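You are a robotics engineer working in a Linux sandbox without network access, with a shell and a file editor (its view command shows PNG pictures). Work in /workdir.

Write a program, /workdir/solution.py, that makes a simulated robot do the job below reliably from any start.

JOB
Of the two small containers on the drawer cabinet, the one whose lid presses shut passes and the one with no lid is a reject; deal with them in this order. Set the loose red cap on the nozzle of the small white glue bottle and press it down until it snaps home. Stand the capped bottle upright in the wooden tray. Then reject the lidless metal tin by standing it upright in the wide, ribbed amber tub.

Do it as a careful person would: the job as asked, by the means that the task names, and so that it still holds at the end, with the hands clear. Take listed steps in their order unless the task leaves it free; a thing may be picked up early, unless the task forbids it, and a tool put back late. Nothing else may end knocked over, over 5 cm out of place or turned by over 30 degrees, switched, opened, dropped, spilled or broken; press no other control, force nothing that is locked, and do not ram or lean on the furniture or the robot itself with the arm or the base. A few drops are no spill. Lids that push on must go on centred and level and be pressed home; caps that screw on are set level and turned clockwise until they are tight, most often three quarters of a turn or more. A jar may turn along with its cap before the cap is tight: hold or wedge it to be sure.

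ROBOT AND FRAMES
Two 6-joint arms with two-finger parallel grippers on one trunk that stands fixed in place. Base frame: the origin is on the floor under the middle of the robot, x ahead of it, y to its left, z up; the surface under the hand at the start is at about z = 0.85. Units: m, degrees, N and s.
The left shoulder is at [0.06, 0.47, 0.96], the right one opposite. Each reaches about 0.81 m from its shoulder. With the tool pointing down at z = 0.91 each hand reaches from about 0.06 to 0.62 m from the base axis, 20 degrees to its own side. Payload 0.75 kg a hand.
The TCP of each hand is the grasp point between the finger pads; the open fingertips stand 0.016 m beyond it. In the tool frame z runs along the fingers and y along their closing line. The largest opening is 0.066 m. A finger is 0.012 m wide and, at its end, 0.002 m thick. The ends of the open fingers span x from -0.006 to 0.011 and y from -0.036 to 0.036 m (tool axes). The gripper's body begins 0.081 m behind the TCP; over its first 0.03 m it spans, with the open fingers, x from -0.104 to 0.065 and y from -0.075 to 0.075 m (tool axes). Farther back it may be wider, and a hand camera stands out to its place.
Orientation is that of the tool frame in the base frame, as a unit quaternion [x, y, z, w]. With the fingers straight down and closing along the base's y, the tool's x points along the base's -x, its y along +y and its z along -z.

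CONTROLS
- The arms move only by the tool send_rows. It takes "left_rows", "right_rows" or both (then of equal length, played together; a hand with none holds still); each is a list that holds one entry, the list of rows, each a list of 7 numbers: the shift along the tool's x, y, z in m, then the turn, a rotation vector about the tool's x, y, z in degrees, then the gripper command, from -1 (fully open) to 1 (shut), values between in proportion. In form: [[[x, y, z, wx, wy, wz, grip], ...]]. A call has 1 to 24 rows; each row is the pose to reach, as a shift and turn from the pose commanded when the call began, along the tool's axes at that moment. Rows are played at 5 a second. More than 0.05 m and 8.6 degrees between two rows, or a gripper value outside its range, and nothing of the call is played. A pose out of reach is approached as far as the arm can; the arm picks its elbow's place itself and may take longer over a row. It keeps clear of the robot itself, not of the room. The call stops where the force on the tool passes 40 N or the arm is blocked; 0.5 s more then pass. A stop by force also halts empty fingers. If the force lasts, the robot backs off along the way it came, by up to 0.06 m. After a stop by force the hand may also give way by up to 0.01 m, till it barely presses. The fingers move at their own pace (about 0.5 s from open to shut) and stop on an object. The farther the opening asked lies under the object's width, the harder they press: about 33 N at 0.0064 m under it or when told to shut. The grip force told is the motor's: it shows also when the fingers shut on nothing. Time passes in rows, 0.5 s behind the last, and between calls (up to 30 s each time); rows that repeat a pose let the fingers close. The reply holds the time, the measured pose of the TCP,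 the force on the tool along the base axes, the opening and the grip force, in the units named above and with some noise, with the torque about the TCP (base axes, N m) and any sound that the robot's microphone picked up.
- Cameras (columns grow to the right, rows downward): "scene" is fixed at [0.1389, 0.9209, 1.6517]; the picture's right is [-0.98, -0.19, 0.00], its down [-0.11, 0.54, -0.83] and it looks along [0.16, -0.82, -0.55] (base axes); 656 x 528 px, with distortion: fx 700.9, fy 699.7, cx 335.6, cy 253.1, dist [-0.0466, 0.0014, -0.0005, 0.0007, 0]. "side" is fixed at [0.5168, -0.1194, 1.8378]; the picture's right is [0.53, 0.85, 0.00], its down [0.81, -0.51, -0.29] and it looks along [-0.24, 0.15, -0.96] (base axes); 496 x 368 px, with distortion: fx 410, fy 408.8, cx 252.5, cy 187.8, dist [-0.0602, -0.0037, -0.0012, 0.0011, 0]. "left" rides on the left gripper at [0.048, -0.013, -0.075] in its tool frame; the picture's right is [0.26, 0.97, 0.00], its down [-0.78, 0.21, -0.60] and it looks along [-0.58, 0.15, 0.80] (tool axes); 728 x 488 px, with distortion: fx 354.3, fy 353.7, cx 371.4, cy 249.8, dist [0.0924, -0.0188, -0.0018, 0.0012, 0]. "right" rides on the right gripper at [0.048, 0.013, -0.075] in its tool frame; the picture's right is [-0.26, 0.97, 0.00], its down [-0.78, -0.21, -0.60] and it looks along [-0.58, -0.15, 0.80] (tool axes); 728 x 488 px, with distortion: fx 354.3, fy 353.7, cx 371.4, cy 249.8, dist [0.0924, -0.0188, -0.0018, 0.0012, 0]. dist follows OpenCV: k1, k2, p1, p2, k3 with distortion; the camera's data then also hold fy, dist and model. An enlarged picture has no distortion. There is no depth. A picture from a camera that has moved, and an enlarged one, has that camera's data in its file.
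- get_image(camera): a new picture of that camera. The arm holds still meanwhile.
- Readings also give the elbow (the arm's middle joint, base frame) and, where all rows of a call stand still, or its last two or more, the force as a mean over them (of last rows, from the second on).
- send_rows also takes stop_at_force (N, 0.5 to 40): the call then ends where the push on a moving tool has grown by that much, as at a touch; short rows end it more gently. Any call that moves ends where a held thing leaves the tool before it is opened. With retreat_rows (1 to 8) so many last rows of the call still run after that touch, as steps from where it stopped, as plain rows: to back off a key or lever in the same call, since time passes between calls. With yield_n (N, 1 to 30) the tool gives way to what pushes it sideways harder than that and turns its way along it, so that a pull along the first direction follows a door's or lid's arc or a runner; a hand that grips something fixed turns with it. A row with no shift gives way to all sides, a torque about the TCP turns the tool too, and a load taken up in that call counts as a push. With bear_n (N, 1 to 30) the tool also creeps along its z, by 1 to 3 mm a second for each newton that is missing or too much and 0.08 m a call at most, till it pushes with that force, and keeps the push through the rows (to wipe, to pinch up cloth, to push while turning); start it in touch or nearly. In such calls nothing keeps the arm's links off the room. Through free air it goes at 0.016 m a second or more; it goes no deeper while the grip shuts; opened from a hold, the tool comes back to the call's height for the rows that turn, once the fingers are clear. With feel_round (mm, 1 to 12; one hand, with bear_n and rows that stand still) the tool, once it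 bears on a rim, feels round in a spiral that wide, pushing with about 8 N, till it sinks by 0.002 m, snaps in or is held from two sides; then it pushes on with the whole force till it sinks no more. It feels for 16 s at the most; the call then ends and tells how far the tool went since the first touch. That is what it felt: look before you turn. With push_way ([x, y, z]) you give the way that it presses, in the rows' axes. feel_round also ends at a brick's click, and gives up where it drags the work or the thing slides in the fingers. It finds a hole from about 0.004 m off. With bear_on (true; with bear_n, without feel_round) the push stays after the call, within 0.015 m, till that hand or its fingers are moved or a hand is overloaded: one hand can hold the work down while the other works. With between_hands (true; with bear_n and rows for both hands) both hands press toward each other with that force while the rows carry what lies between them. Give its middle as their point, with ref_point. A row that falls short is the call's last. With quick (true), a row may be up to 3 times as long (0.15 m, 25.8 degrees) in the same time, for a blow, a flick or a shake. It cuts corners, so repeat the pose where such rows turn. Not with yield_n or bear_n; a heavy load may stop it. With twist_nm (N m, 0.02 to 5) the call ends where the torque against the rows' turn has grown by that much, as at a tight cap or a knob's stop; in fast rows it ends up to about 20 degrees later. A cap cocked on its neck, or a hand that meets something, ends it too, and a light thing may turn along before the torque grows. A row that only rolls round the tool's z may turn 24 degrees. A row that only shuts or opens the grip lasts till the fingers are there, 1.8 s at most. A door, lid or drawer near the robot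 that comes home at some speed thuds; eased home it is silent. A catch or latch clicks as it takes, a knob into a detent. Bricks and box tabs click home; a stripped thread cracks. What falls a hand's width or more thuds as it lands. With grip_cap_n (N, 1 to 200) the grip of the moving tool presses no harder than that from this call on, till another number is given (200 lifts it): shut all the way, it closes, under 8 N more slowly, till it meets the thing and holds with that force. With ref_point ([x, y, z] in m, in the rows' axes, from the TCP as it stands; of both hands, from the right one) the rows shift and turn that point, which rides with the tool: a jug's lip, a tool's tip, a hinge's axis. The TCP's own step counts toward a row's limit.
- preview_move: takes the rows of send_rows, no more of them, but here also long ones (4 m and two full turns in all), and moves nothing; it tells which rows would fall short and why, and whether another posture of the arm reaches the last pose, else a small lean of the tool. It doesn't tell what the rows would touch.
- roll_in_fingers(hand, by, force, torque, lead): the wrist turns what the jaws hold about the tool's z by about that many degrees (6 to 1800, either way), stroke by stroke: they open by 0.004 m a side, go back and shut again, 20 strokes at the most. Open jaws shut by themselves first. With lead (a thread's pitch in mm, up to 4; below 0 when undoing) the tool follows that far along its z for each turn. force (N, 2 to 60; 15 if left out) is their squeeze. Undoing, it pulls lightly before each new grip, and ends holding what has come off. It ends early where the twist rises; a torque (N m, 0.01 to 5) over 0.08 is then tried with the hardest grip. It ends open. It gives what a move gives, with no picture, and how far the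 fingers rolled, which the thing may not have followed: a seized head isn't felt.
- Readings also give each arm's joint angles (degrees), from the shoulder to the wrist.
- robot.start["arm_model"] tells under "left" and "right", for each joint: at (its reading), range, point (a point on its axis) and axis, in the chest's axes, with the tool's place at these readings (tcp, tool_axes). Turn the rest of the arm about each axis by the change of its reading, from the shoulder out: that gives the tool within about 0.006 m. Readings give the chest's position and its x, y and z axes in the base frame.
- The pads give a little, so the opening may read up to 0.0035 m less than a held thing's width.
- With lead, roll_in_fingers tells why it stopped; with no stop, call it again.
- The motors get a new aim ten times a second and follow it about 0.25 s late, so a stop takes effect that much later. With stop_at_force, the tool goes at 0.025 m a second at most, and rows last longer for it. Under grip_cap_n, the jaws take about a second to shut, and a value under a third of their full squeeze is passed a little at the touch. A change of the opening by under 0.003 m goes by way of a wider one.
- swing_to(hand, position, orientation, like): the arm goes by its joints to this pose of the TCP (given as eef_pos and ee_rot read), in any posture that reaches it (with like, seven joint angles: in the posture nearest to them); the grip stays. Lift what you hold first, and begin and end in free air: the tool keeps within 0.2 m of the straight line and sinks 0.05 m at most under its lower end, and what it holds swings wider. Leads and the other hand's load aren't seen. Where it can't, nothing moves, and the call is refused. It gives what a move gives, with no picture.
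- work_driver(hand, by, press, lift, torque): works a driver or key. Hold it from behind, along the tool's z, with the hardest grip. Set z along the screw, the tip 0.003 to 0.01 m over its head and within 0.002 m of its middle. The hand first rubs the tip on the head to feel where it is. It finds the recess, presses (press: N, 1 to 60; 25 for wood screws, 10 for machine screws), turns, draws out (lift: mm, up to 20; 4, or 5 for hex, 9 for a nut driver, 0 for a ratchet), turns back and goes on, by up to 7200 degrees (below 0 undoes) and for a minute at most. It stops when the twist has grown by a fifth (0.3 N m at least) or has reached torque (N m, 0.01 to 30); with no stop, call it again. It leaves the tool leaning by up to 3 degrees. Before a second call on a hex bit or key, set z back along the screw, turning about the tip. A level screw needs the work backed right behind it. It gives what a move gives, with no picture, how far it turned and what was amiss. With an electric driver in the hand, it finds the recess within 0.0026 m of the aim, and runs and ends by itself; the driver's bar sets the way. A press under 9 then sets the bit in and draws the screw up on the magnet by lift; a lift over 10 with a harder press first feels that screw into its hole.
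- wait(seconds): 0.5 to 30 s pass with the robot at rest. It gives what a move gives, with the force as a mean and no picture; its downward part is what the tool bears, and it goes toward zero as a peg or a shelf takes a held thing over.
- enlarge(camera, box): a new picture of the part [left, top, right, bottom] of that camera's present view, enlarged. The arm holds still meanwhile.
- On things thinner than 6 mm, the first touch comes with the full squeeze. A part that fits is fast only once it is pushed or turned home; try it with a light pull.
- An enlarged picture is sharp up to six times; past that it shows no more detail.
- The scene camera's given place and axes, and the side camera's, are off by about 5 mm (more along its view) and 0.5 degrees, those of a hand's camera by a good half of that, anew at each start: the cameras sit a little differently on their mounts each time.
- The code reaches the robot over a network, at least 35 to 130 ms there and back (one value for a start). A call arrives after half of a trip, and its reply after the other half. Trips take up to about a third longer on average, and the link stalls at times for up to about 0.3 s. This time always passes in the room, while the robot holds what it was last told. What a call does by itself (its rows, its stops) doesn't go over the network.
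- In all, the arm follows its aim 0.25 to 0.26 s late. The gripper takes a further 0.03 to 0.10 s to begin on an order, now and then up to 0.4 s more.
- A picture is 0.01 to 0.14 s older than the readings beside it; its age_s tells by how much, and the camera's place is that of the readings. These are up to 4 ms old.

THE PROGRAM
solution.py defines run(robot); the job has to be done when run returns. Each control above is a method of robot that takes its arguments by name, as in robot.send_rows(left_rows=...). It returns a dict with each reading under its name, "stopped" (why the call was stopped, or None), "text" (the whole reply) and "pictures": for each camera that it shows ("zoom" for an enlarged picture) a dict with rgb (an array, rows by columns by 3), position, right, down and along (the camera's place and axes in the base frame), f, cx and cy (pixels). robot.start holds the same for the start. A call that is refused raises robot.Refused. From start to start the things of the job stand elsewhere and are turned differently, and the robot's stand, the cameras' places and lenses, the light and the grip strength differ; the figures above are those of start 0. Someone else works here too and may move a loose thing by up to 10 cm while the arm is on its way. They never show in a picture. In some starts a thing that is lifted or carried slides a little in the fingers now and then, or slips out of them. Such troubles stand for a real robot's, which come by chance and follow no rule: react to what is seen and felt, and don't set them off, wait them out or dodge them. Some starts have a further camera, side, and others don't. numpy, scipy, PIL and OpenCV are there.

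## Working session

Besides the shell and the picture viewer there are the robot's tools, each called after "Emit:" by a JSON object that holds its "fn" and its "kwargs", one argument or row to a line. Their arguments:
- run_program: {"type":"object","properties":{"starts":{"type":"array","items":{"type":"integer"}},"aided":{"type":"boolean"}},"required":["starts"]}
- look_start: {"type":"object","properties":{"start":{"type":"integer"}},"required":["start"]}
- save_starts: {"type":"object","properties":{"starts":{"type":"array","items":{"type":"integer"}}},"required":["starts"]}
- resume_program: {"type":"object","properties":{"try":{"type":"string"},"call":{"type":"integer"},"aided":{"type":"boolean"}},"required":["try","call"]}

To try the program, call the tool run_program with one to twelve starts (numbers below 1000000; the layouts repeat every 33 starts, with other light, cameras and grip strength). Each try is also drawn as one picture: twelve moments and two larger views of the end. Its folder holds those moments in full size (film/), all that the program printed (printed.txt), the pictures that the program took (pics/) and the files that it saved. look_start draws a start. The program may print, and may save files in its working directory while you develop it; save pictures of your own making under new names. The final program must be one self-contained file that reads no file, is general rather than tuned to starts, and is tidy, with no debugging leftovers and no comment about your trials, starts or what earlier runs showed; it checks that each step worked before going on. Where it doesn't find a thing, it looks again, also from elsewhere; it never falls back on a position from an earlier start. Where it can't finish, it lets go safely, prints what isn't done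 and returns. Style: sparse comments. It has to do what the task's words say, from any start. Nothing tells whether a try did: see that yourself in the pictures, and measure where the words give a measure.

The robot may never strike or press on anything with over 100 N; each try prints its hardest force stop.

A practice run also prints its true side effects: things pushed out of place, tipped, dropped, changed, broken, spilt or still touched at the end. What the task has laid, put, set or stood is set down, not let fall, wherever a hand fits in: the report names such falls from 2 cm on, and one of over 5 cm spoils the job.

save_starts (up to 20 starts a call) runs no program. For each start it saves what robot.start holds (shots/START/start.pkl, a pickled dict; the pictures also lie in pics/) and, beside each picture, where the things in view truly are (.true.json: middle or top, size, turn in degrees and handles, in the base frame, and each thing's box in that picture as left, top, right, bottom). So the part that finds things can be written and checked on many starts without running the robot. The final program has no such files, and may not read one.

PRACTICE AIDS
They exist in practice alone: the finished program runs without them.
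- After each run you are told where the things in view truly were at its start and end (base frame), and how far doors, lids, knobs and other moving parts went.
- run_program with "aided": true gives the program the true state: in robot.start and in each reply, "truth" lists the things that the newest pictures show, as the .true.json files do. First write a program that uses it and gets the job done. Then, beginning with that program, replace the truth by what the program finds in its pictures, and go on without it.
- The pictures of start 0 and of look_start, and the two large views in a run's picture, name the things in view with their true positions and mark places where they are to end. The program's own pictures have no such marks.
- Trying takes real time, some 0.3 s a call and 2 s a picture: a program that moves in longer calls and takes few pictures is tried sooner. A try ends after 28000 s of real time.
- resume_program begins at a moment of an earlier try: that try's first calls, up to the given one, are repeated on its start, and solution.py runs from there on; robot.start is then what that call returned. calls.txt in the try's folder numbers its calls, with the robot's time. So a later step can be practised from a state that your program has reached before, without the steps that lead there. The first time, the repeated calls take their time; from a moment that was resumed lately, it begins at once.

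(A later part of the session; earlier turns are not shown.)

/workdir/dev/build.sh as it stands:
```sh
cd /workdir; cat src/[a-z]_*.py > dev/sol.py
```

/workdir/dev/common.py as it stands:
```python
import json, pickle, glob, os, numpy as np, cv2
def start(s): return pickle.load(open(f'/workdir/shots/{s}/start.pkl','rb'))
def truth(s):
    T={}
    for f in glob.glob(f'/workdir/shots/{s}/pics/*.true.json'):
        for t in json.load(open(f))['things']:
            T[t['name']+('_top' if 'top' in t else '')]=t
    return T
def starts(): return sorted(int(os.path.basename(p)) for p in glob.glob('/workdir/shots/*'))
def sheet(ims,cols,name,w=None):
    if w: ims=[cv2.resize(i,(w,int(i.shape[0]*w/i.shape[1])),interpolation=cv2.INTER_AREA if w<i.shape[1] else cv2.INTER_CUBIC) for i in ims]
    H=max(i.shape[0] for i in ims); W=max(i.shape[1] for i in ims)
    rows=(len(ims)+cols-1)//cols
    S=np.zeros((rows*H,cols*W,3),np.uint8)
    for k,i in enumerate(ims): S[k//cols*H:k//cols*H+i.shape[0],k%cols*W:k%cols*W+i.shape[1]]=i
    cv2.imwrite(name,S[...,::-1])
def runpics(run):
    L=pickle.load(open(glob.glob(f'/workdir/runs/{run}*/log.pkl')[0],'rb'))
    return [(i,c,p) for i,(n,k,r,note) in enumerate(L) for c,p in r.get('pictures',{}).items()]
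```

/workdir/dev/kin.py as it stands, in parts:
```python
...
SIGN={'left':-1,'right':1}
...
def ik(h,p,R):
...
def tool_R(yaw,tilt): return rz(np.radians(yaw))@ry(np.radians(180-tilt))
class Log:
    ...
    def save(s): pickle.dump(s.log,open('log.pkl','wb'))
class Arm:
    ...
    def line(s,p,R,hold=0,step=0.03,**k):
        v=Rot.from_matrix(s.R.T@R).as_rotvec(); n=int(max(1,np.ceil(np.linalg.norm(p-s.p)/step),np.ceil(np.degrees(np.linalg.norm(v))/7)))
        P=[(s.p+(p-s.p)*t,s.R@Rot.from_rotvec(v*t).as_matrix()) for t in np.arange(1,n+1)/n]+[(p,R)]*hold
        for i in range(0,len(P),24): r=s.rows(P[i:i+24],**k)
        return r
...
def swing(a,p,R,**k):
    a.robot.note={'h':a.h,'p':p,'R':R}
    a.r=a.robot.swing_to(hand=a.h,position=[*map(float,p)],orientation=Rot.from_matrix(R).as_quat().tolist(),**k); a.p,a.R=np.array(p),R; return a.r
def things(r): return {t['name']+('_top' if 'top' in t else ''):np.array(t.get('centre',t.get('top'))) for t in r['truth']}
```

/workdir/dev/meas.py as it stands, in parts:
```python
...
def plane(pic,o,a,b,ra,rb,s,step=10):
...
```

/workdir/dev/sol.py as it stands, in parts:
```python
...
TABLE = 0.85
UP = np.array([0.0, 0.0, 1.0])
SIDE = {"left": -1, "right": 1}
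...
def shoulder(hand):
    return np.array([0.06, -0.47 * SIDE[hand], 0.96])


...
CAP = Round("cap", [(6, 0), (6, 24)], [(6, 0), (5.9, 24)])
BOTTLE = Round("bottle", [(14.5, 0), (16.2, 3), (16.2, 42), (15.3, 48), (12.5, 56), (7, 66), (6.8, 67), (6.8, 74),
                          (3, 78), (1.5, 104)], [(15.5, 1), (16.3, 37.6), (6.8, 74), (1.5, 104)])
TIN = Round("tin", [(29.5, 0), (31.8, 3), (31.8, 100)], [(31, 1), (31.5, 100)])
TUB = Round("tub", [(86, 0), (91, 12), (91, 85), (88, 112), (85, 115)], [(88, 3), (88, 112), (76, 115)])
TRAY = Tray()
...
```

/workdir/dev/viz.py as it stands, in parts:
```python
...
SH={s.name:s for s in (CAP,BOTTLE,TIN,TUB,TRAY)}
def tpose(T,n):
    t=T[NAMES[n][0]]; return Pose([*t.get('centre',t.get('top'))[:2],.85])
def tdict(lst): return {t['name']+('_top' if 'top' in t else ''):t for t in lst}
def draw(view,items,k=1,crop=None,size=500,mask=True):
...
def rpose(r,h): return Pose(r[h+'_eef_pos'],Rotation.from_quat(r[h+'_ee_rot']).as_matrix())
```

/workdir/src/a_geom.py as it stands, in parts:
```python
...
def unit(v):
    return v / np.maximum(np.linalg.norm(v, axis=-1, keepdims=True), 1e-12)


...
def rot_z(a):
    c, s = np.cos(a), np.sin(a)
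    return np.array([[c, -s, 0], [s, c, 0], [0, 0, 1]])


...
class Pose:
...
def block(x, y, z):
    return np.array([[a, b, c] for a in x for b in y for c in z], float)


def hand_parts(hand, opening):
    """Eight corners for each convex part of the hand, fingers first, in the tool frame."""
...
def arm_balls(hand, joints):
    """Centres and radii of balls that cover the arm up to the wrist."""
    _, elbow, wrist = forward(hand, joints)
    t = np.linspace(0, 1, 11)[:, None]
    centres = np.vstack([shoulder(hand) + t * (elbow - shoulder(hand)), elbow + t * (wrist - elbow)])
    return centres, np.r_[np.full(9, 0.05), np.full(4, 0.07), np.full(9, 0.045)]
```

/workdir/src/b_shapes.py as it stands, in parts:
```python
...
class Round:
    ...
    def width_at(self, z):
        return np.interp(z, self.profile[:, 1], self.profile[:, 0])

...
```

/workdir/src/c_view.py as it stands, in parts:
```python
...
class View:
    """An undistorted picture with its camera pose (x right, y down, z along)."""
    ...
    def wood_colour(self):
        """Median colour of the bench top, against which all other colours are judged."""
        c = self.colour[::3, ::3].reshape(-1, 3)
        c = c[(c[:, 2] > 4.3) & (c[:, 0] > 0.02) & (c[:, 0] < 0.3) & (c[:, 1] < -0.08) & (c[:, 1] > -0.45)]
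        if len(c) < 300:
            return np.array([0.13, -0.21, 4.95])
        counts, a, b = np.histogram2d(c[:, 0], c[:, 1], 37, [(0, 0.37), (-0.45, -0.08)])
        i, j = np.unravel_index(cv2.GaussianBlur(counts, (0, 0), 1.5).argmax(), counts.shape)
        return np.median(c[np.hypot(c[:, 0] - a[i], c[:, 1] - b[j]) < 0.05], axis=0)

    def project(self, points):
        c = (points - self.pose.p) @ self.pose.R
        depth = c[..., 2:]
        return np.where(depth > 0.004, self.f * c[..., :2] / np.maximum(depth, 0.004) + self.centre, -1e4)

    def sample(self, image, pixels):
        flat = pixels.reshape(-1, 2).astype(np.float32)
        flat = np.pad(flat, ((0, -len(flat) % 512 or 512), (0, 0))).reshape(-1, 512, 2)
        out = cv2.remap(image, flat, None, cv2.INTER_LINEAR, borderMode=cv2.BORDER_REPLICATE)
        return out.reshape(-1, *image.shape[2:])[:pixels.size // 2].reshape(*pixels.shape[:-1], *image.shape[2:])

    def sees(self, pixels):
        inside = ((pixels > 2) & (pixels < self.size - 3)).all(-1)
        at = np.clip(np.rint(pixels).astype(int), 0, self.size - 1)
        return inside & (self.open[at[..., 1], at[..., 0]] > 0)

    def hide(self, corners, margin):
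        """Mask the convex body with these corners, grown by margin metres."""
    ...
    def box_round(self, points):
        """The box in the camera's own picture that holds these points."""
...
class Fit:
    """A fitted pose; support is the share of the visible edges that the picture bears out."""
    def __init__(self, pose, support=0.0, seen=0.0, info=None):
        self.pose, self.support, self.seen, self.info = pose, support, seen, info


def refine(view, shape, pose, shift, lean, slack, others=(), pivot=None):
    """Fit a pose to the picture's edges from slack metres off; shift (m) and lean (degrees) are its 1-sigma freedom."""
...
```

View /workdir/v/a.png

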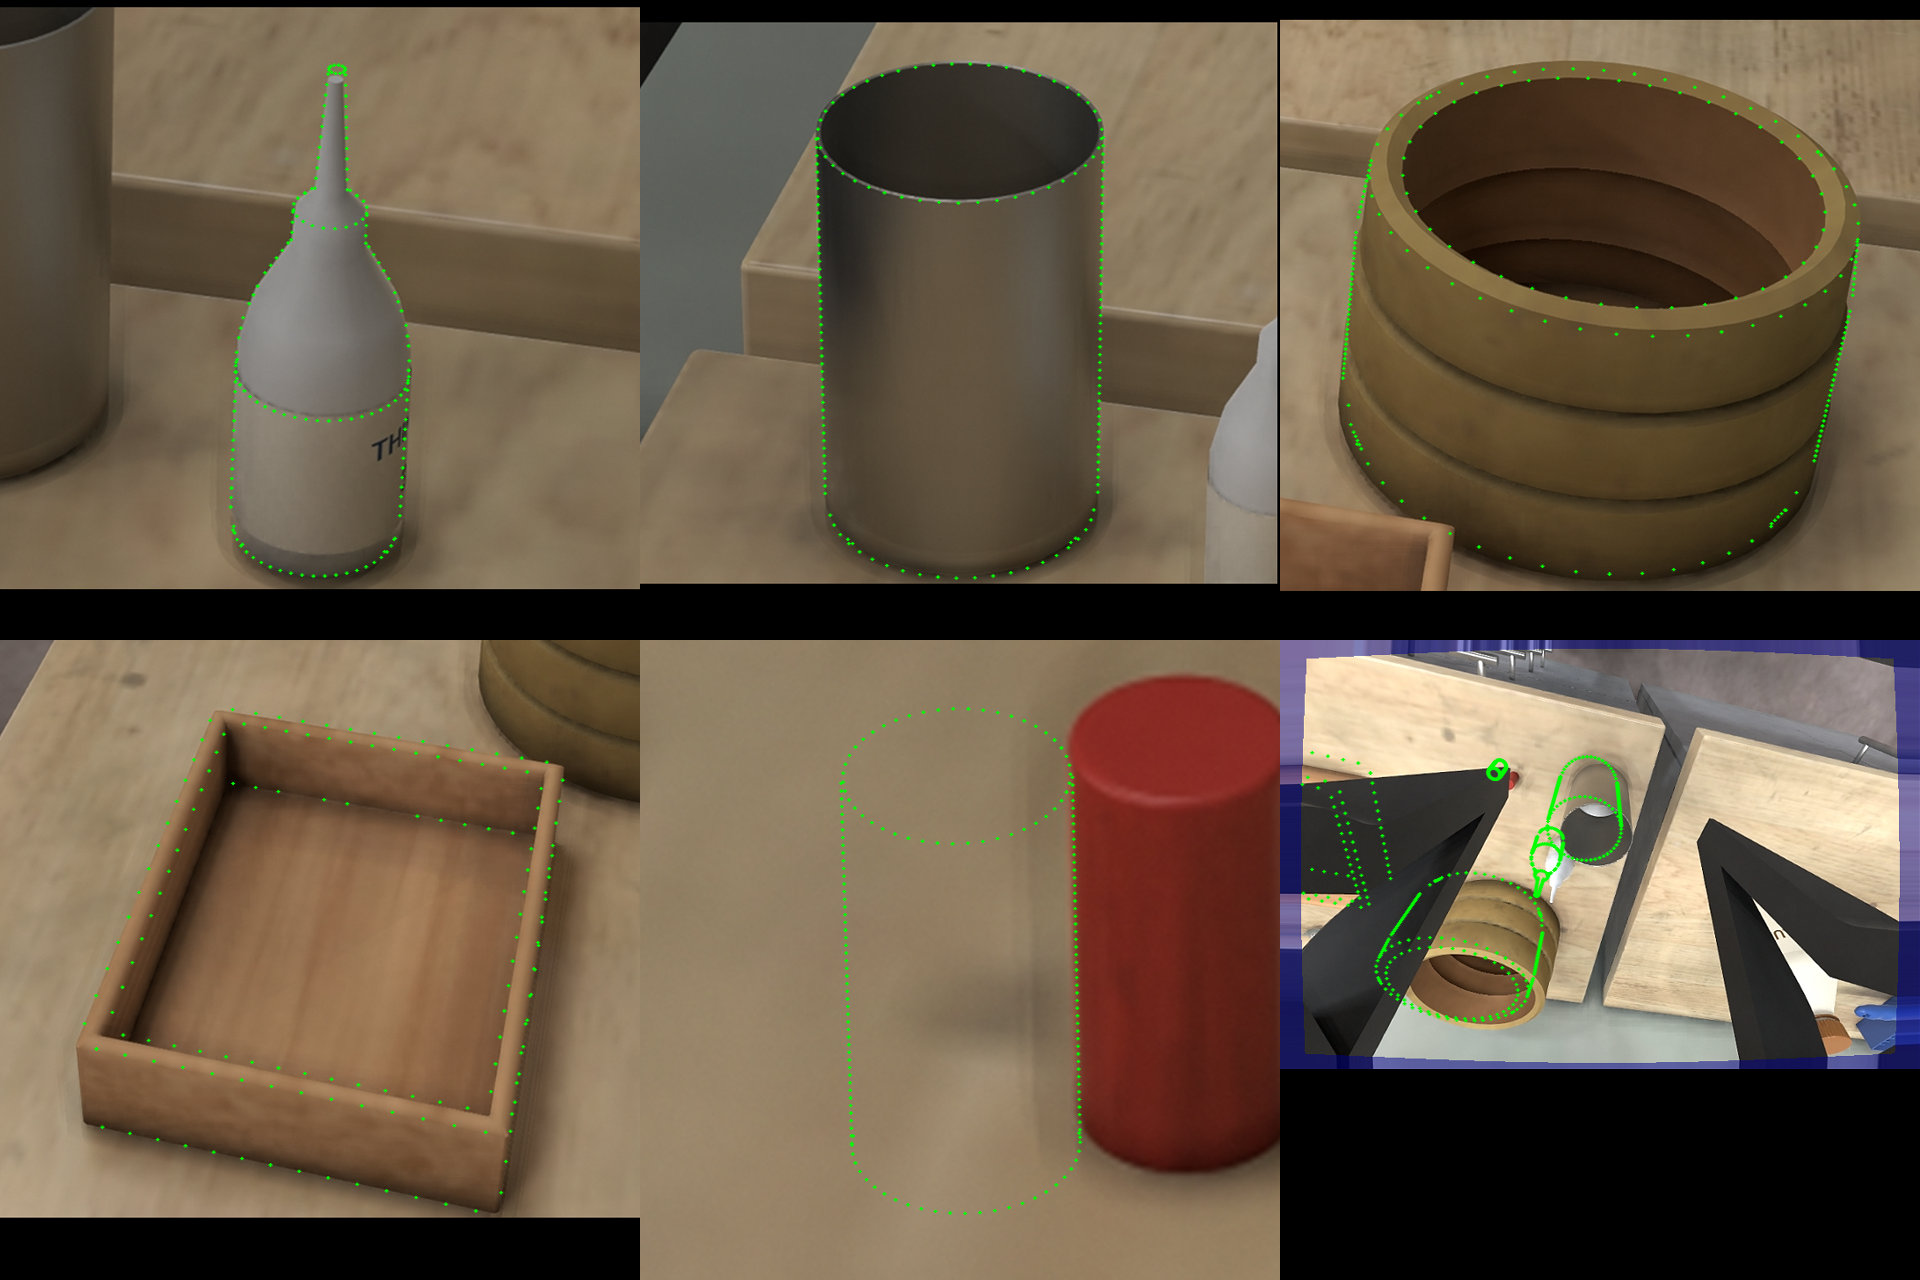

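```bash
cd /workdir; cat > src/d_search.py <<'E'


def ramp(x, low, high):
    return np.clip((x - low) / (high - low), 0, 1)


def likeness(view, shape):
    """How much each pixel has the colour of this thing."""
    red, blue, light = np.moveaxis(view.colour - view.wood.astype(np.float32), 2, 0)
    grey = 0.87 * blue - 0.5 * red
    if shape is CAP:
        return ramp(red + 0.8 * blue, 0.12, 0.35) * ramp(red, 0.1, 0.25)
    if shape is BOTTLE:
        return ramp(grey, 0.05, 0.15) * ramp(light, -0.8, -0.45)
    if shape is TIN:
        return ramp(grey, 0.02, 0.1) * (0.4 + 0.6 * ramp(-light, 0.1, 0.5))
    if shape is TUB:
        return ramp(red - blue, 0.1, 0.22) * (0.3 + 0.7 * np.maximum(ramp(-light, 0.2, 0.5), ramp(-blue - red, 0.03, 0.12)))
    return ramp(red, 0.04, 0.09) * ramp(blue + 1.6 * red, -0.06, 0.02) * ramp(light, -1.0, -0.6)


def colour_scores(view, shape, like, places, R):
    """For each place of the thing: its colour inside the outline less its colour just outside."""
    if shape is TRAY:
        inner = block(np.linspace(-0.07, 0.07, 4), np.linspace(-0.09, 0.09, 5), (0.02, 0.045))
        rim = np.linspace(-1, 1, 5)
        outer = np.vstack([block(rim * 0.07, (-0.135, 0.135), (0.025,)), block((-0.115, 0.115), rim * 0.09, (0.025,))])
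        inner, outer = places[:, None] + inner @ R.T, places[:, None] + outer @ R.T
    else:
        sight = unit(places + R[:, 2] * shape.height / 2 - view.pose.p)
        u = unit(np.cross(R[:, 2], sight))
        v, w = np.cross(sight, u), np.cross(R[:, 2], u)
        spots = lambda a: places[:, None] + a[:, :1] * u[:, None] + a[:, 1:2] * w[:, None] + a[:, 2:] * R[:, 2]
        r, h = shape.radius, shape.height
        ring = np.c_[np.cos(np.arange(12) * np.pi / 6), np.sin(np.arange(12) * np.pi / 6), np.zeros(12)]
        if shape is TIN:
            inner, outer = spots(np.vstack([0.8 * r * ring, 0.4 * r * ring[::2]]) + h * UP), spots(1.3 * r * ring + h * UP)
        else:
            z = np.linspace(0.42, 0.74, 5) * h if shape is BOTTLE else np.linspace(0.12, 0.9, 5) * h
            inner = spots(np.vstack([0.7 * shape.width_at(t) * ring[::2] + t * UP for t in z]))
            gap = 0.15 * r + 0.002 + 1.5 * np.linalg.norm(places.mean(0) - view.pose.p) / view.f
            ends = (r * np.abs(sight @ R[:, 2]) + gap)[:, None] * v
            outer = np.concatenate([spots(block((-r - gap, r + gap), (0,), z)), (places - ends)[:, None],
                                    (places + h * R[:, 2] + ends)[:, None]], axis=1)
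    means = []
    for points, least in ((inner, 0.6), (outer, 0.4)):
        pixels = view.project(points)
        seen = view.sees(pixels)
        means.append((view.sample(like, pixels) * seen).sum(1) / np.maximum(seen.sum(1), least * seen.shape[1]))
    return means[0] - 0.7 * means[1]


def search(view, shape, middle, spread, attitudes, shift, lean, others=(), plane=np.eye(3)[:2]):
    """Best fit of the thing with its middle within spread of a point of the plane; attitudes are its possible axes."""
    like = likeness(view, shape)
    step = min(max(0.22 * shape.radius, 0.002), 0.012)
    a, b = (np.arange(-s, s + step / 2, step) for s in np.broadcast_to(spread, 2))
    grid = (middle + a[:, None, None] * plane[0] + b[None, :, None] * plane[1]).reshape(-1, 3)
    if shape is CAP:
        near = view.sample(cv2.dilate(like, np.ones((9, 9))), view.project(grid)) > 0.3
    else:
        near = np.ones(len(grid), bool)
    guesses = []
    for R in attitudes:
        places, score = grid - R[:, 2] * shape.height / 2, np.zeros(len(grid))
        if near.any():
            score[near] = colour_scores(view, shape, like, places[near], R)
        smooth = cv2.GaussianBlur(score.reshape(len(a), len(b)), (0, 0), 0.8)
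        peaks = np.flatnonzero((smooth == maximum_filter(smooth, 7)).ravel() & (score > 0.2))
        guesses += [(score[k], Pose(places[k], R)) for k in peaks]
    best = Fit(None)
    for score, pose in sorted(guesses, key=lambda g: -g[0])[:4 + len(attitudes) // 3]:
        for slack in (0.2 * shape.radius + 0.003, 0.08 * shape.radius + 0.001):
            fit = refine(view, shape, pose, shift, lean, slack, others)
            fit.colour = colour_scores(view, shape, like, fit.pose.p[None], fit.pose.R)[0]
            if fit.merit > best.merit:
                best = fit
    return best
E
python3 - <<'E'
import re
p='/workdir/src/c_view.py'; s=open(p).read()
s=s.replace("""        self.pose, self.support, self.seen, self.info = pose, support, seen, info
""","""        self.pose, self.support, self.seen, self.info, self.colour = pose, support, seen, info, 0.0

    @property
    def merit(self):
        return self.support * ramp(self.colour, 0, 0.6) * ramp(self.seen, 0.1, 0.6)
""")
open(p,'w').write(s)
E
sh dev/build.sh; cat >> dev/viz.py <<'E'
def mkview(r,cam,pic=None,wood=None):
    v=View(pic or r['pictures'][cam],wood)
    for h in SIDE:
        tool=rpose(r,h); own=h==cam
        for k,part in enumerate(hand_parts(h,r[h+'_gripper_width'])):
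            if not own or k<2: v.hide(tool(part),0.002 if own else 0.004)
        if not own:
            for c,rad in zip(*arm_balls(h,np.array(r[h+'_joint angles'])[[0,1,3,4,5,6]])):
                v.hide(c+block(*[(-.55*rad,.55*rad)]*3),0)
    return v
E
cd dev; cat > t_search.py <<'E'
from viz import *; import time,sys
for cam in sys.argv[1:]:
  print(cam); t0=time.time()
  for s in starts():
    d=start(s); T=truth(s); v=mkview(d,cam); row=f'{s:2d}'; hand=cam in SIDE
    for n,sh in SH.items():
        att=[rot_z(a) for a in np.radians(np.arange(-90,90,15))] if n=='tray' else [np.eye(3)]
        f=search(v,sh,np.array([.5,-.05,.85+sh.height/2]),(.28,.42),att,[.02,.02,.012 if hand else .003],[3,3,10] if hand else [.3,.3,10])
        e=np.linalg.norm((f.pose.p-tpose(T,n).p)[:2])*1e3 if f.pose else -1
        row+=f' |{n} {e:4.0f}{"!" if e>30 and f.merit>.25 else " "} m{f.merit:.2f} s{f.support:.2f} c{f.colour:.2f}'
    print(row)
  print(time.time()-t0)
E
python3 t_search.py scene side
```

```text
scene
 0 |cap   12  m0.59 s0.59 c0.80 |bottle   12  m0.84 s0.84 c1.00 |tin   12  m0.88 s0.88 c0.94 |tub   14  m0.72 s0.72 c1.00 |tray   13  m0.81 s0.81 c0.78
 1 |cap    9  m0.51 s0.51 c0.89 |bottle    8  m0.74 s0.74 c1.00 |tin    9  m0.70 s0.70 c1.00 |tub   13  m0.94 s0.94 c0.99 |tray    9  m0.67 s0.67 c0.95
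 2 |cap    5  m0.54 s0.54 c0.98 |bottle    5  m0.64 s0.64 c1.00 |tin    4  m0.78 s0.78 c0.97 |tub    6  m0.97 s0.97 c0.90 |tray    9  m0.55 s0.55 c0.68
 3 |cap    5  m0.62 s0.62 c0.91 |bottle    4  m0.75 s0.75 c1.00 |tin    5  m0.82 s0.82 c0.78 |tub    4  m0.88 s0.88 c0.97 |tray    6  m0.62 s0.62 c0.82
 4 |cap    5  m0.47 s0.47 c0.81 |bottle    2  m0.78 s0.78 c1.00 |tin    2  m0.79 s0.79 c0.92 |tub    1  m0.72 s0.72 c1.00 |tray    4  m0.75 s0.75 c0.90
 5 |cap    7  m0.59 s0.59 c0.99 |bottle    7  m0.66 s0.66 c0.99 |tin    5  m0.72 s0.84 c0.51 |tub    4  m0.82 s0.82 c1.00 |tray   13  m0.62 s0.62 c0.86
 6 |cap   10  m0.49 s0.49 c0.82 |bottle  310  m0.13 s0.30 c0.27 |tin  235! m0.30 s0.35 c0.52 |tub   47! m0.35 s0.40 c0.52 |tray    9  m0.52 s0.52 c0.64
 7 |cap   16  m0.59 s0.59 c0.97 |bottle   17  m0.77 s0.77 c1.00 |tin   14  m0.90 s0.90 c0.98 |tub   15  m0.72 s0.72 c1.00 |tray    8  m0.65 s0.65 c0.96
 8 |cap   10  m0.50 s0.50 c0.87 |bottle    7  m0.80 s0.80 c0.76 |tin    2  m0.84 s0.84 c0.65 |tub    1  m0.74 s0.74 c1.00 |tray    3  m0.62 s0.62 c0.76
 9 |cap   13  m0.52 s0.52 c0.94 |bottle   15  m0.82 s0.82 c1.00 |tin   14  m0.54 s0.91 c0.86 |tub   14  m0.63 s0.63 c0.98 |tray   12  m0.69 s0.69 c0.96
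10 |cap    2  m0.67 s0.67 c0.96 |bottle    2  m0.77 s0.77 c0.70 |tin    1  m0.79 s0.79 c0.86 |tub    1  m0.84 s0.84 c0.91 |tray    2  m0.63 s0.63 c0.73
11 |cap    8  m0.49 s0.49 c0.94 |bottle    6  m0.71 s0.71 c0.98 |tin    7  m0.79 s0.86 c0.55 |tub    8  m0.70 s0.70 c0.98 |tray    8  m0.71 s0.71 c0.75
12 |cap    9  m0.51 s0.51 c0.92 |bottle    7  m0.81 s0.81 c0.93 |tin   10  m0.82 s0.82 c0.65 |tub   10  m0.89 s0.89 c0.99 |tray   18  m0.77 s0.77 c0.81
13 |cap    0  m0.78 s0.78 c0.97 |bottle    2  m0.89 s0.89 c0.99 |tin    0  m0.82 s0.84 c0.88 |tub    5  m0.81 s0.81 c0.99 |tray    2  m0.72 s0.72 c0.91
14 |cap   15  m0.74 s0.74 c0.97 |bottle   10  m0.82 s0.82 c1.00 |tin   14  m1.00 s1.00 c0.60 |tub   13  m0.68 s0.68 c1.00 |tray    6  m0.68 s0.68 c0.86
15 |cap    9  m0.61 s0.61 c0.85 |bottle  211  m0.13 s0.30 c0.26 |tin  114! m0.46 s0.47 c0.59 |tub  169  m0.25 s0.27 c0.55 |tray    9  m0.60 s0.60 c0.78
16 |cap    9  m0.58 s0.58 c0.98 |bottle   10  m0.82 s0.82 c1.00 |tin    6  m0.90 s0.90 c0.95 |tub    6  m0.68 s0.68 c1.00 |tray    3  m0.70 s0.70 c0.85
17 |cap    5  m0.49 s0.49 c0.97 |bottle    4  m0.82 s0.82 c1.00 |tin    7  m0.88 s0.88 c0.96 |tub   10  m0.71 s0.71 c1.00 |tray    6  m0.70 s0.70 c0.86
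18 |cap    6  m0.61 s0.61 c0.93 |bottle    6  m0.69 s0.69 c0.99 |tin    6  m0.78 s0.78 c0.94 |tub    7  m0.96 s0.96 c0.96 |tray    6  m0.73 s0.73 c0.76
19 |cap    8  m0.49 s0.49 c0.96 |bottle   11  m0.87 s0.87 c1.00 |tin    9  m0.86 s0.91 c0.81 |tub   13  m0.67 s0.67 c1.00 |tray   10  m0.63 s0.63 c0.99
20 |cap    9  m0.48 s0.48 c0.89 |bottle   10  m0.57 s0.57 c0.97 |tin   10  m0.86 s0.86 c0.82 |tub   10  m0.66 s0.66 c0.94 |tray   12  m0.69 s0.71 c0.59
21 |cap   17  m0.44 s0.48 c0.56 |bottle   -1  m0.00 s0.00 c0.00 |tin   -1  m0.00 s0.00 c0.00 |tub  159! m0.35 s0.36 c0.59 |tray   15  m0.72 s0.72 c0.82
22 |cap    9  m0.57 s0.57 c0.95 |bottle    8  m0.77 s0.77 c0.88 |tin    9  m0.81 s0.81 c0.86 |tub   10  m0.92 s0.92 c0.96 |tray    8  m0.61 s0.61 c0.70
85.42545008659363
side
 0 |cap    8  m0.88 s0.88 c0.68 |bottle    8  m0.59 s0.59 c0.86 |tin   10  m0.63 s0.63 c0.75 |tub    8  m0.94 s0.94 c0.93 |tray    7  m0.76 s0.76 c0.71
 1 |cap    4  m0.72 s0.72 c0.70 |bottle    4  m0.68 s0.68 c0.95 |tin    4  m0.73 s0.73 c0.84 |tub    5  m0.85 s0.85 c0.99 |tray    4  m0.84 s0.84 c0.72
 2 |cap    4  m0.88 s0.88 c0.67 |bottle    4  m0.62 s0.62 c0.99 |tin    2  m0.64 s0.64 c0.88 |tub    5  m0.87 s0.87 c0.97 |tray    3  m0.88 s0.88 c0.75
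 3 |cap   -1  m0.00 s0.00 c0.00 |bottle  240! m0.46 s0.46 c0.61 |tin    3  m0.76 s0.76 c0.77 |tub    1  m0.87 s0.87 c0.99 |tray    5  m0.79 s0.79 c0.86
 4 |cap    4  m0.91 s0.91 c0.63 |bottle    4  m0.59 s0.59 c0.84 |tin    5  m0.66 s0.66 c0.71 |tub    3  m0.88 s0.88 c0.91 |tray    8  m0.90 s0.90 c0.90
 5 |cap    8  m0.58 s0.65 c0.76 |bottle    7  m0.73 s0.73 c0.95 |tin    3  m0.58 s0.58 c0.61 |tub    5  m0.89 s0.89 c0.98 |tray    7  m0.86 s0.86 c0.97
 6 |cap   16  m0.84 s0.84 c0.68 |bottle  379! m0.64 s0.64 c0.80 |tin   18  m0.62 s0.62 c0.62 |tub   15  m0.92 s0.92 c0.71 |tray   16  m0.78 s0.78 c0.75
 7 |cap    7  m0.85 s0.85 c0.87 |bottle    6  m0.72 s0.72 c1.00 |tin    7  m0.53 s0.53 c0.92 |tub    6  m0.83 s0.83 c1.00 |tray   10  m0.94 s0.94 c0.94
 8 |cap    3  m0.88 s0.88 c0.81 |bottle  261! m0.48 s0.48 c0.60 |tin    2  m0.71 s0.71 c0.63 |tub   14  m0.45 s0.45 c0.86 |tray    1  m0.65 s0.65 c0.76
 9 |cap    6  m0.85 s0.85 c0.69 |bottle  450! m0.51 s0.51 c0.82 |tin    6  m0.57 s0.61 c0.56 |tub    5  m0.90 s0.90 c0.95 |tray    6  m0.92 s0.92 c0.75
10 |cap    8  m0.88 s0.88 c0.78 |bottle  186! m0.49 s0.49 c0.97 |tin    7  m0.47 s0.47 c0.77 |tub   10  m0.86 s0.86 c0.99 |tray   11  m0.95 s0.95 c0.97
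11 |cap    3  m0.90 s0.90 c0.71 |bottle    4  m0.61 s0.61 c0.97 |tin    5  m0.58 s0.58 c0.69 |tub    3  m0.96 s0.96 c0.97 |tray    8  m0.86 s0.86 c0.89
12 |cap    5  m0.78 s0.78 c0.69 |bottle    5  m0.74 s0.74 c0.96 |tin    5  m0.78 s0.86 c0.55 |tub    4  m0.95 s0.95 c0.85 |tray    5  m0.80 s0.80 c0.76
13 |cap   -1  m0.00 s0.00 c0.00 |bottle    9  m0.67 s0.67 c0.98 |tin   11  m0.73 s0.73 c0.83 |tub    9  m0.90 s0.90 c1.00 |tray   11  m0.77 s0.77 c0.96
14 |cap    9  m0.88 s0.88 c0.69 |bottle   11  m0.73 s0.73 c0.99 |tin   10  m0.72 s0.72 c0.61 |tub   10  m0.94 s0.94 c0.94 |tray   12  m0.85 s0.85 c0.74
15 |cap    8  m0.93 s0.93 c0.65 |bottle  298! m0.76 s0.76 c0.76 |tin    8  m0.94 s0.94 c0.62 |tub    7  m0.88 s0.88 c0.80 |tray    9  m0.89 s0.89 c0.81
16 |cap    4  m0.88 s0.88 c0.76 |bottle    2  m0.68 s0.68 c0.99 |tin    2  m0.92 s0.92 c0.75 |tub    2  m0.94 s0.94 c0.94 |tray    1  m0.84 s0.84 c0.73
17 |cap    5  m0.84 s0.84 c0.78 |bottle    4  m0.58 s0.58 c0.97 |tin    4  m0.76 s0.76 c0.95 |tub    5  m0.92 s0.92 c1.00 |tray   11  m0.81 s0.81 c0.90
18 |cap    7  m0.73 s0.73 c0.61 |bottle    7  m0.75 s0.75 c0.68 |tin    7  m0.67 s0.67 c0.79 |tub    8  m0.89 s0.89 c0.99 |tray    7  m0.82 s0.82 c0.71
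19 |cap    3  m0.90 s0.90 c0.84 |bottle    3  m0.77 s0.77 c0.98 |tin    4  m0.92 s0.92 c0.63 |tub    4  m0.95 s0.95 c0.99 |tray    7  m0.84 s0.84 c0.92
20 |cap   -1  m0.00 s0.00 c0.00 |bottle    2  m0.61 s0.61 c0.99 |tin    2  m0.71 s0.71 c0.85 |tub    3  m0.87 s0.87 c0.95 |tray    2  m0.96 s0.96 c0.78
21 |cap   -1  m0.00 s0.00 c0.00 |bottle  275! m0.65 s0.65 c0.68 |tin    9  m0.62 s0.62 c0.68 |tub    8  m0.88 s0.88 c0.98 |tray    9  m0.81 s0.81 c0.70
22 |cap    3  m0.94 s0.94 c0.68 |bottle    4  m0.67 s0.67 c0.77 |tin    3  m0.72 s0.72 c0.77 |tub    3  m0.95 s0.95 c0.92 |tray    7  m0.91 s0.91 c0.85
60.58220553398132
```

```bash
cd /workdir; python3 - <<'E'
p='/workdir/src/c_view.py'; s=open(p).read()
s=s.replace("""        c = self.colour[::3, ::3].reshape(-1, 3)
        c = c[(c[:, 2] > 4.3) & (c[:, 0] > 0.02) & (c[:, 0] < 0.3) & (c[:, 1] < -0.08) & (c[:, 1] > -0.45)]
        if len(c) < 300:
""","""        pixels = self.project(block(np.arange(0.3, 0.72, 0.004), np.arange(-0.4, 0.3, 0.004), (TABLE,)))
        c = self.sample(self.colour, pixels[self.sees(pixels)])
        c = c[(c[:, 2] > 4.3) & (c[:, 0] > 0.0) & (c[:, 0] < 0.3) & (c[:, 1] < -0.08) & (c[:, 1] > -0.45)]
        if len(c) < 100:
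""")
open(p,'w').write(s)
E
sh dev/build.sh; cd dev; python3 t_search.py scene | grep -E '^( 6|15|21)|!'; cd ..
cat > solution.py <<'E'
import sys; sys.path.insert(0,'/workdir/dev')
from kin import *
import sol
np.set_printoptions(precision=2,suppress=True,linewidth=200)
def run(robot):
    robot=Log(robot)
    try:
        T=things(robot.start)
        A={h:Arm(robot,h) for h in ('left','right')}
        swing(A['left'],np.array([0.25,0.3,1.15]),tool_R(-30,0))
        for h,names in (('right',['labelled thin-glue bottle','nozzle cap','wooden tray_top']),('left',['labelled thin-glue bottle','swab tin','wax tub_top'])):
            a=A[h]
            for n in names:
                c=T[n].copy(); yaw=np.degrees(np.arctan2(*(c-shoulder(h))[[1,0]])); d=np.array([np.cos(np.radians(yaw)),np.sin(np.radians(yaw)),0])
                for tilt,dy in ((0,0),(15,-20),(30,15),(45,0),(25,0)):
                    R=tool_R(yaw+dy,tilt); p=np.array([c[0],c[1],0.995])-d*{'w':0.12}.get(n[0],0.02)-d*tilt*0.0012
                    if ik(h,p,R) is None: print('skip',n,tilt); continue
                    a.line(p,R,hold=3); robot.wait(seconds=0.5)
                    robot.get_image(camera=h)
                    v=sol.View(robot.log[-1][2]['pictures'][h])
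                    if n[0]!='w':
                        s={'l':.06,'n':.025,'s':.06}[n[0]]; w={'l':.025,'n':.02,'s':.04}[n[0]]
                        robot.enlarge(camera=h,box=v.box_round(c+sol.block((-w,w),(-w,w),(-s,s))))
            a.line(a.p+[0,0,.1],tool_R(yaw,30))
            swing(a,np.array([0.25,-0.3*SIGN[h],1.15]),tool_R(30*SIGN[h],0))
    finally: robot.save()
E
```

```text
 6 |cap   10  m0.49 s0.49 c0.90 |bottle   11  m0.74 s0.74 c0.81 |tin    9  m0.83 s0.83 c0.92 |tub    4  m0.77 s0.77 c0.94 |tray    9  m0.51 s0.51 c0.68
15 |cap    9  m0.61 s0.61 c0.94 |bottle    9  m0.74 s0.74 c1.00 |tin   10  m0.78 s0.84 c0.55 |tub    9  m0.94 s0.94 c0.88 |tray    9  m0.58 s0.58 c0.74
21 |cap   17  m0.48 s0.48 c0.71 |bottle   15  m0.57 s0.57 c0.99 |tin    8  m0.87 s0.87 c0.74 |tub    6  m0.80 s0.80 c0.98 |tray   15  m0.72 s0.72 c0.77
```

Emit:
{"fn": "run_program", "kwargs": {
  "starts": [1,15],
  "aided": true
}}

```text
start 1: the program ran to its end; ended at 111 s after 108 calls; force stops 0; side effects: none; picture: runs/006_start1/film.png
truly, at the start (base frame, m): labelled thin-glue bottle middle [0.346, 0.005, 0.902], turned 37.0 degrees; wooden tray top [0.534, -0.19, 0.858], turned 88.0 degrees; swab tin middle [0.413, 0.187, 0.9], turned -149.0 degrees; wax tub top [0.652, 0.137, 0.862], turned -167.0 degrees; nozzle cap middle [0.414, 0.05, 0.862], turned 90.0 degrees; wooden tray middle [0.534, -0.19, 0.875], turned 90.0 degrees; lid middle [0.48, 0.47, 1.033], turned -100.0 degrees; amber glue tub middle [0.652, 0.137, 0.907], turned -167.0 degrees; top abrasives cabinet drawer middle [0.471, -0.03, 0.719], slid to 0.0 (shut 0.0, open 0.385); wood-glue bottle middle [0.48, 0.47, 0.944], turned -100.0 degrees
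truly, at the end (base frame, m): labelled thin-glue bottle middle [0.346, 0.005, 0.902], turned 37.0 degrees; wooden tray top [0.534, -0.19, 0.858], turned 88.0 degrees; swab tin middle [0.413, 0.187, 0.9], turned -149.0 degrees; wax tub top [0.652, 0.137, 0.862], turned -167.0 degrees; lid middle [0.48, 0.47, 1.033], turned -100.0 degrees; wood-glue bottle middle [0.48, 0.47, 0.944], turned -100.0 degrees; nozzle cap middle [0.414, 0.05, 0.862], turned 90.0 degrees; wooden tray middle [0.534, -0.19, 0.875], turned 90.0 degrees
truly, parts that move: top abrasives cabinet drawer slides from 0 (shut) to 385 (open) mm: 0 at the start, 0 to 0 on the way, 0 at the end; second abrasives cabinet drawer slides from 0 (shut) to 385 (open) mm: 0 at the start, 0 to 0 on the way, 0 at the end
skip nozzle cap 0
skip wax tub_top 0

start 15: the program ran to its end; ended at 110 s after 111 calls; force stops 0; side effects: none; picture: runs/006_start15/film.png
truly, at the start (base frame, m): labelled thin-glue bottle middle [0.37, -0.089, 0.902], turned 34.0 degrees; wooden tray top [0.417, -0.24, 0.858], turned 88.0 degrees; swab tin middle [0.305, 0.155, 0.9], turned -109.0 degrees; wax tub top [0.547, 0.061, 0.862], turned -65.0 degrees; nozzle cap middle [0.297, 0.0, 0.862], turned 90.0 degrees; wooden tray middle [0.417, -0.24, 0.875], turned 90.0 degrees; amber glue tub middle [0.547, 0.061, 0.907], turned -65.0 degrees; lid middle [0.48, 0.42, 1.033], turned -100.0 degrees; top abrasives cabinet drawer middle [0.471, -0.08, 0.719], slid to 0.0 (shut 0.0, open 0.385); wood-glue bottle middle [0.48, 0.42, 0.944], turned -100.0 degrees
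truly, at the end (base frame, m): labelled thin-glue bottle middle [0.37, -0.089, 0.902], turned 34.0 degrees; wooden tray top [0.417, -0.24, 0.858], turned 88.0 degrees; swab tin middle [0.305, 0.155, 0.9], turned -109.0 degrees; wax tub top [0.547, 0.061, 0.862], turned -65.0 degrees; lid middle [0.48, 0.42, 1.033], turned -100.0 degrees; wooden tray middle [0.417, -0.24, 0.875], turned 90.0 degrees; wood-glue bottle middle [0.48, 0.42, 0.944], turned -100.0 degrees; nozzle cap middle [0.297, 0.0, 0.862], turned 90.0 degrees; amber glue tub middle [0.547, 0.061, 0.907], turned -65.0 degrees
truly, parts that move: top abrasives cabinet drawer slides from 0 (shut) to 385 (open) mm: 0 at the start, 0 to 0 on the way, 0 at the end; second abrasives cabinet drawer slides from 0 (shut) to 385 (open) mm: 0 at the start, 0 to 0 on the way, 0 at the end
skip labelled thin-glue bottle 0
```

```bash
cd /workdir/dev; cat > t_hand.py <<'E'
from viz import *; import time,sys
D=[]
for run in ('006_start1/','006_start15'):
    L=pickle.load(open(f'/workdir/runs/{run}/log.pkl','rb')); T=tdict(L[0][2]['truth']); last=None
    for i,(n,k,r,note) in enumerate(L):
        if 'left_eef_pos' in r: last=r
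        if n!='get_image': continue
        h=k['camera']; v=mkview(last,h,r['pictures'][h]); fits={}
        for name,sh in SH.items():
            tp=tpose(T,name); oth=[]
            f=search(v,sh,tp.p+[0,0,sh.height/2],0.05,[np.eye(3)],.015,[3,3,4],oth)
            if f.merit>.3: fits[name]=f
        z=mkview(last,h,L[i+1][2]['pictures']['zoom'],v.wood) if L[i+1][0]=='enlarge' else None
        D.append(dict(run=run,i=i,h=h,r=last,pic=r['pictures'][h],zpic=L[i+1][2]['pictures']['zoom'] if z else None,fits={k:f for k,f in fits.items()},T=T,cmd=note))
        print(run[-3:],i,h,v.wood,' '.join(f'{n}:{f.merit:.2f}' for n,f in fits.items()))
pickle.dump(D,open('D.pkl','wb'))
ims=[]
for d in D[:28:2]+D[28:30]:
    v=mkview(d['r'],d['h'],d['pic']); ims.append(draw(v,[(SH[n],f.pose) for n,f in d['fits'].items()]))
sheet(ims,4,'../v/a.png',w=490)
E
python3 t_hand.py | head -30
```

```text
t1/ 4 right [ 0.12 -0.22  5.1 ] cap:0.94 bottle:0.71 tin:0.95
t1/ 8 right [ 0.12 -0.22  5.15] cap:0.89 bottle:0.31 tub:0.56
t1/ 12 right [ 0.12 -0.22  5.08] cap:0.86 bottle:0.77 tin:0.94
t1/ 16 right [ 0.12 -0.22  5.11] cap:0.79 bottle:0.54 tin:0.75 tub:0.64
t1/ 20 right [ 0.12 -0.22  5.14] cap:0.87 bottle:0.35 tin:0.91 tub:0.46
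t1/ 24 right [ 0.13 -0.23  4.99] cap:0.93 tub:0.62
t1/ 28 right [ 0.12 -0.22  5.03] cap:0.93 bottle:0.50 tin:0.92
t1/ 32 right [ 0.12 -0.22  5.11] cap:0.83 tub:0.62
t1/ 36 right [ 0.12 -0.22  5.05] cap:0.94 tin:0.31 tub:0.68
t1/ 40 right [ 0.27 -0.32  4.84] 
t1/ 43 right [ 0.27 -0.33  4.85] 
t1/ 46 right [ 0.27 -0.33  4.82] 
t1/ 49 right [ 0.27 -0.33  4.8 ] 
t1/ 52 right [ 0.27 -0.33  4.84] 
t1/ 57 left [ 0.22 -0.29  4.97] cap:0.74 bottle:0.65 tray:0.52
t1/ 61 left [ 0.22 -0.28  4.99] cap:0.83 bottle:0.69 tray:0.43
t1/ 65 left [ 0.22 -0.29  5.01] cap:0.96 bottle:0.76 tray:0.61
t1/ 69 left [ 0.22 -0.28  5.05] cap:0.88 bottle:0.74 tray:0.41
t1/ 73 left [ 0.22 -0.29  4.92] cap:0.90 bottle:0.64 tray:0.54
t1/ 77 left [ 0.22 -0.29  4.95] tin:0.70 tub:0.35
t1/ 81 left [ 0.23 -0.29  5.09] cap:0.91 tin:0.84 tray:0.44
t1/ 85 left [ 0.22 -0.29  5.01] tin:0.89 tub:0.62
t1/ 89 left [ 0.22 -0.28  4.98] cap:1.00 tin:0.91
t1/ 93 left [ 0.23 -0.29  4.92] tin:0.87 tub:0.63
t1/ 97 left [ 0.23 -0.29  4.94] tub:0.44
t1/ 100 left [ 0.25 -0.31  4.86] tub:0.60
t1/ 103 left [ 0.25 -0.31  5.02] tub:0.43
t1/ 106 left [ 0.24 -0.3   4.98] tub:0.31
t15 4 right [ 0.12 -0.25  4.91] cap:0.35 bottle:0.71 tub:0.70 tray:0.31
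t15 8 right [ 0.12 -0.25  5.  ] bottle:0.37 tub:0.65
```

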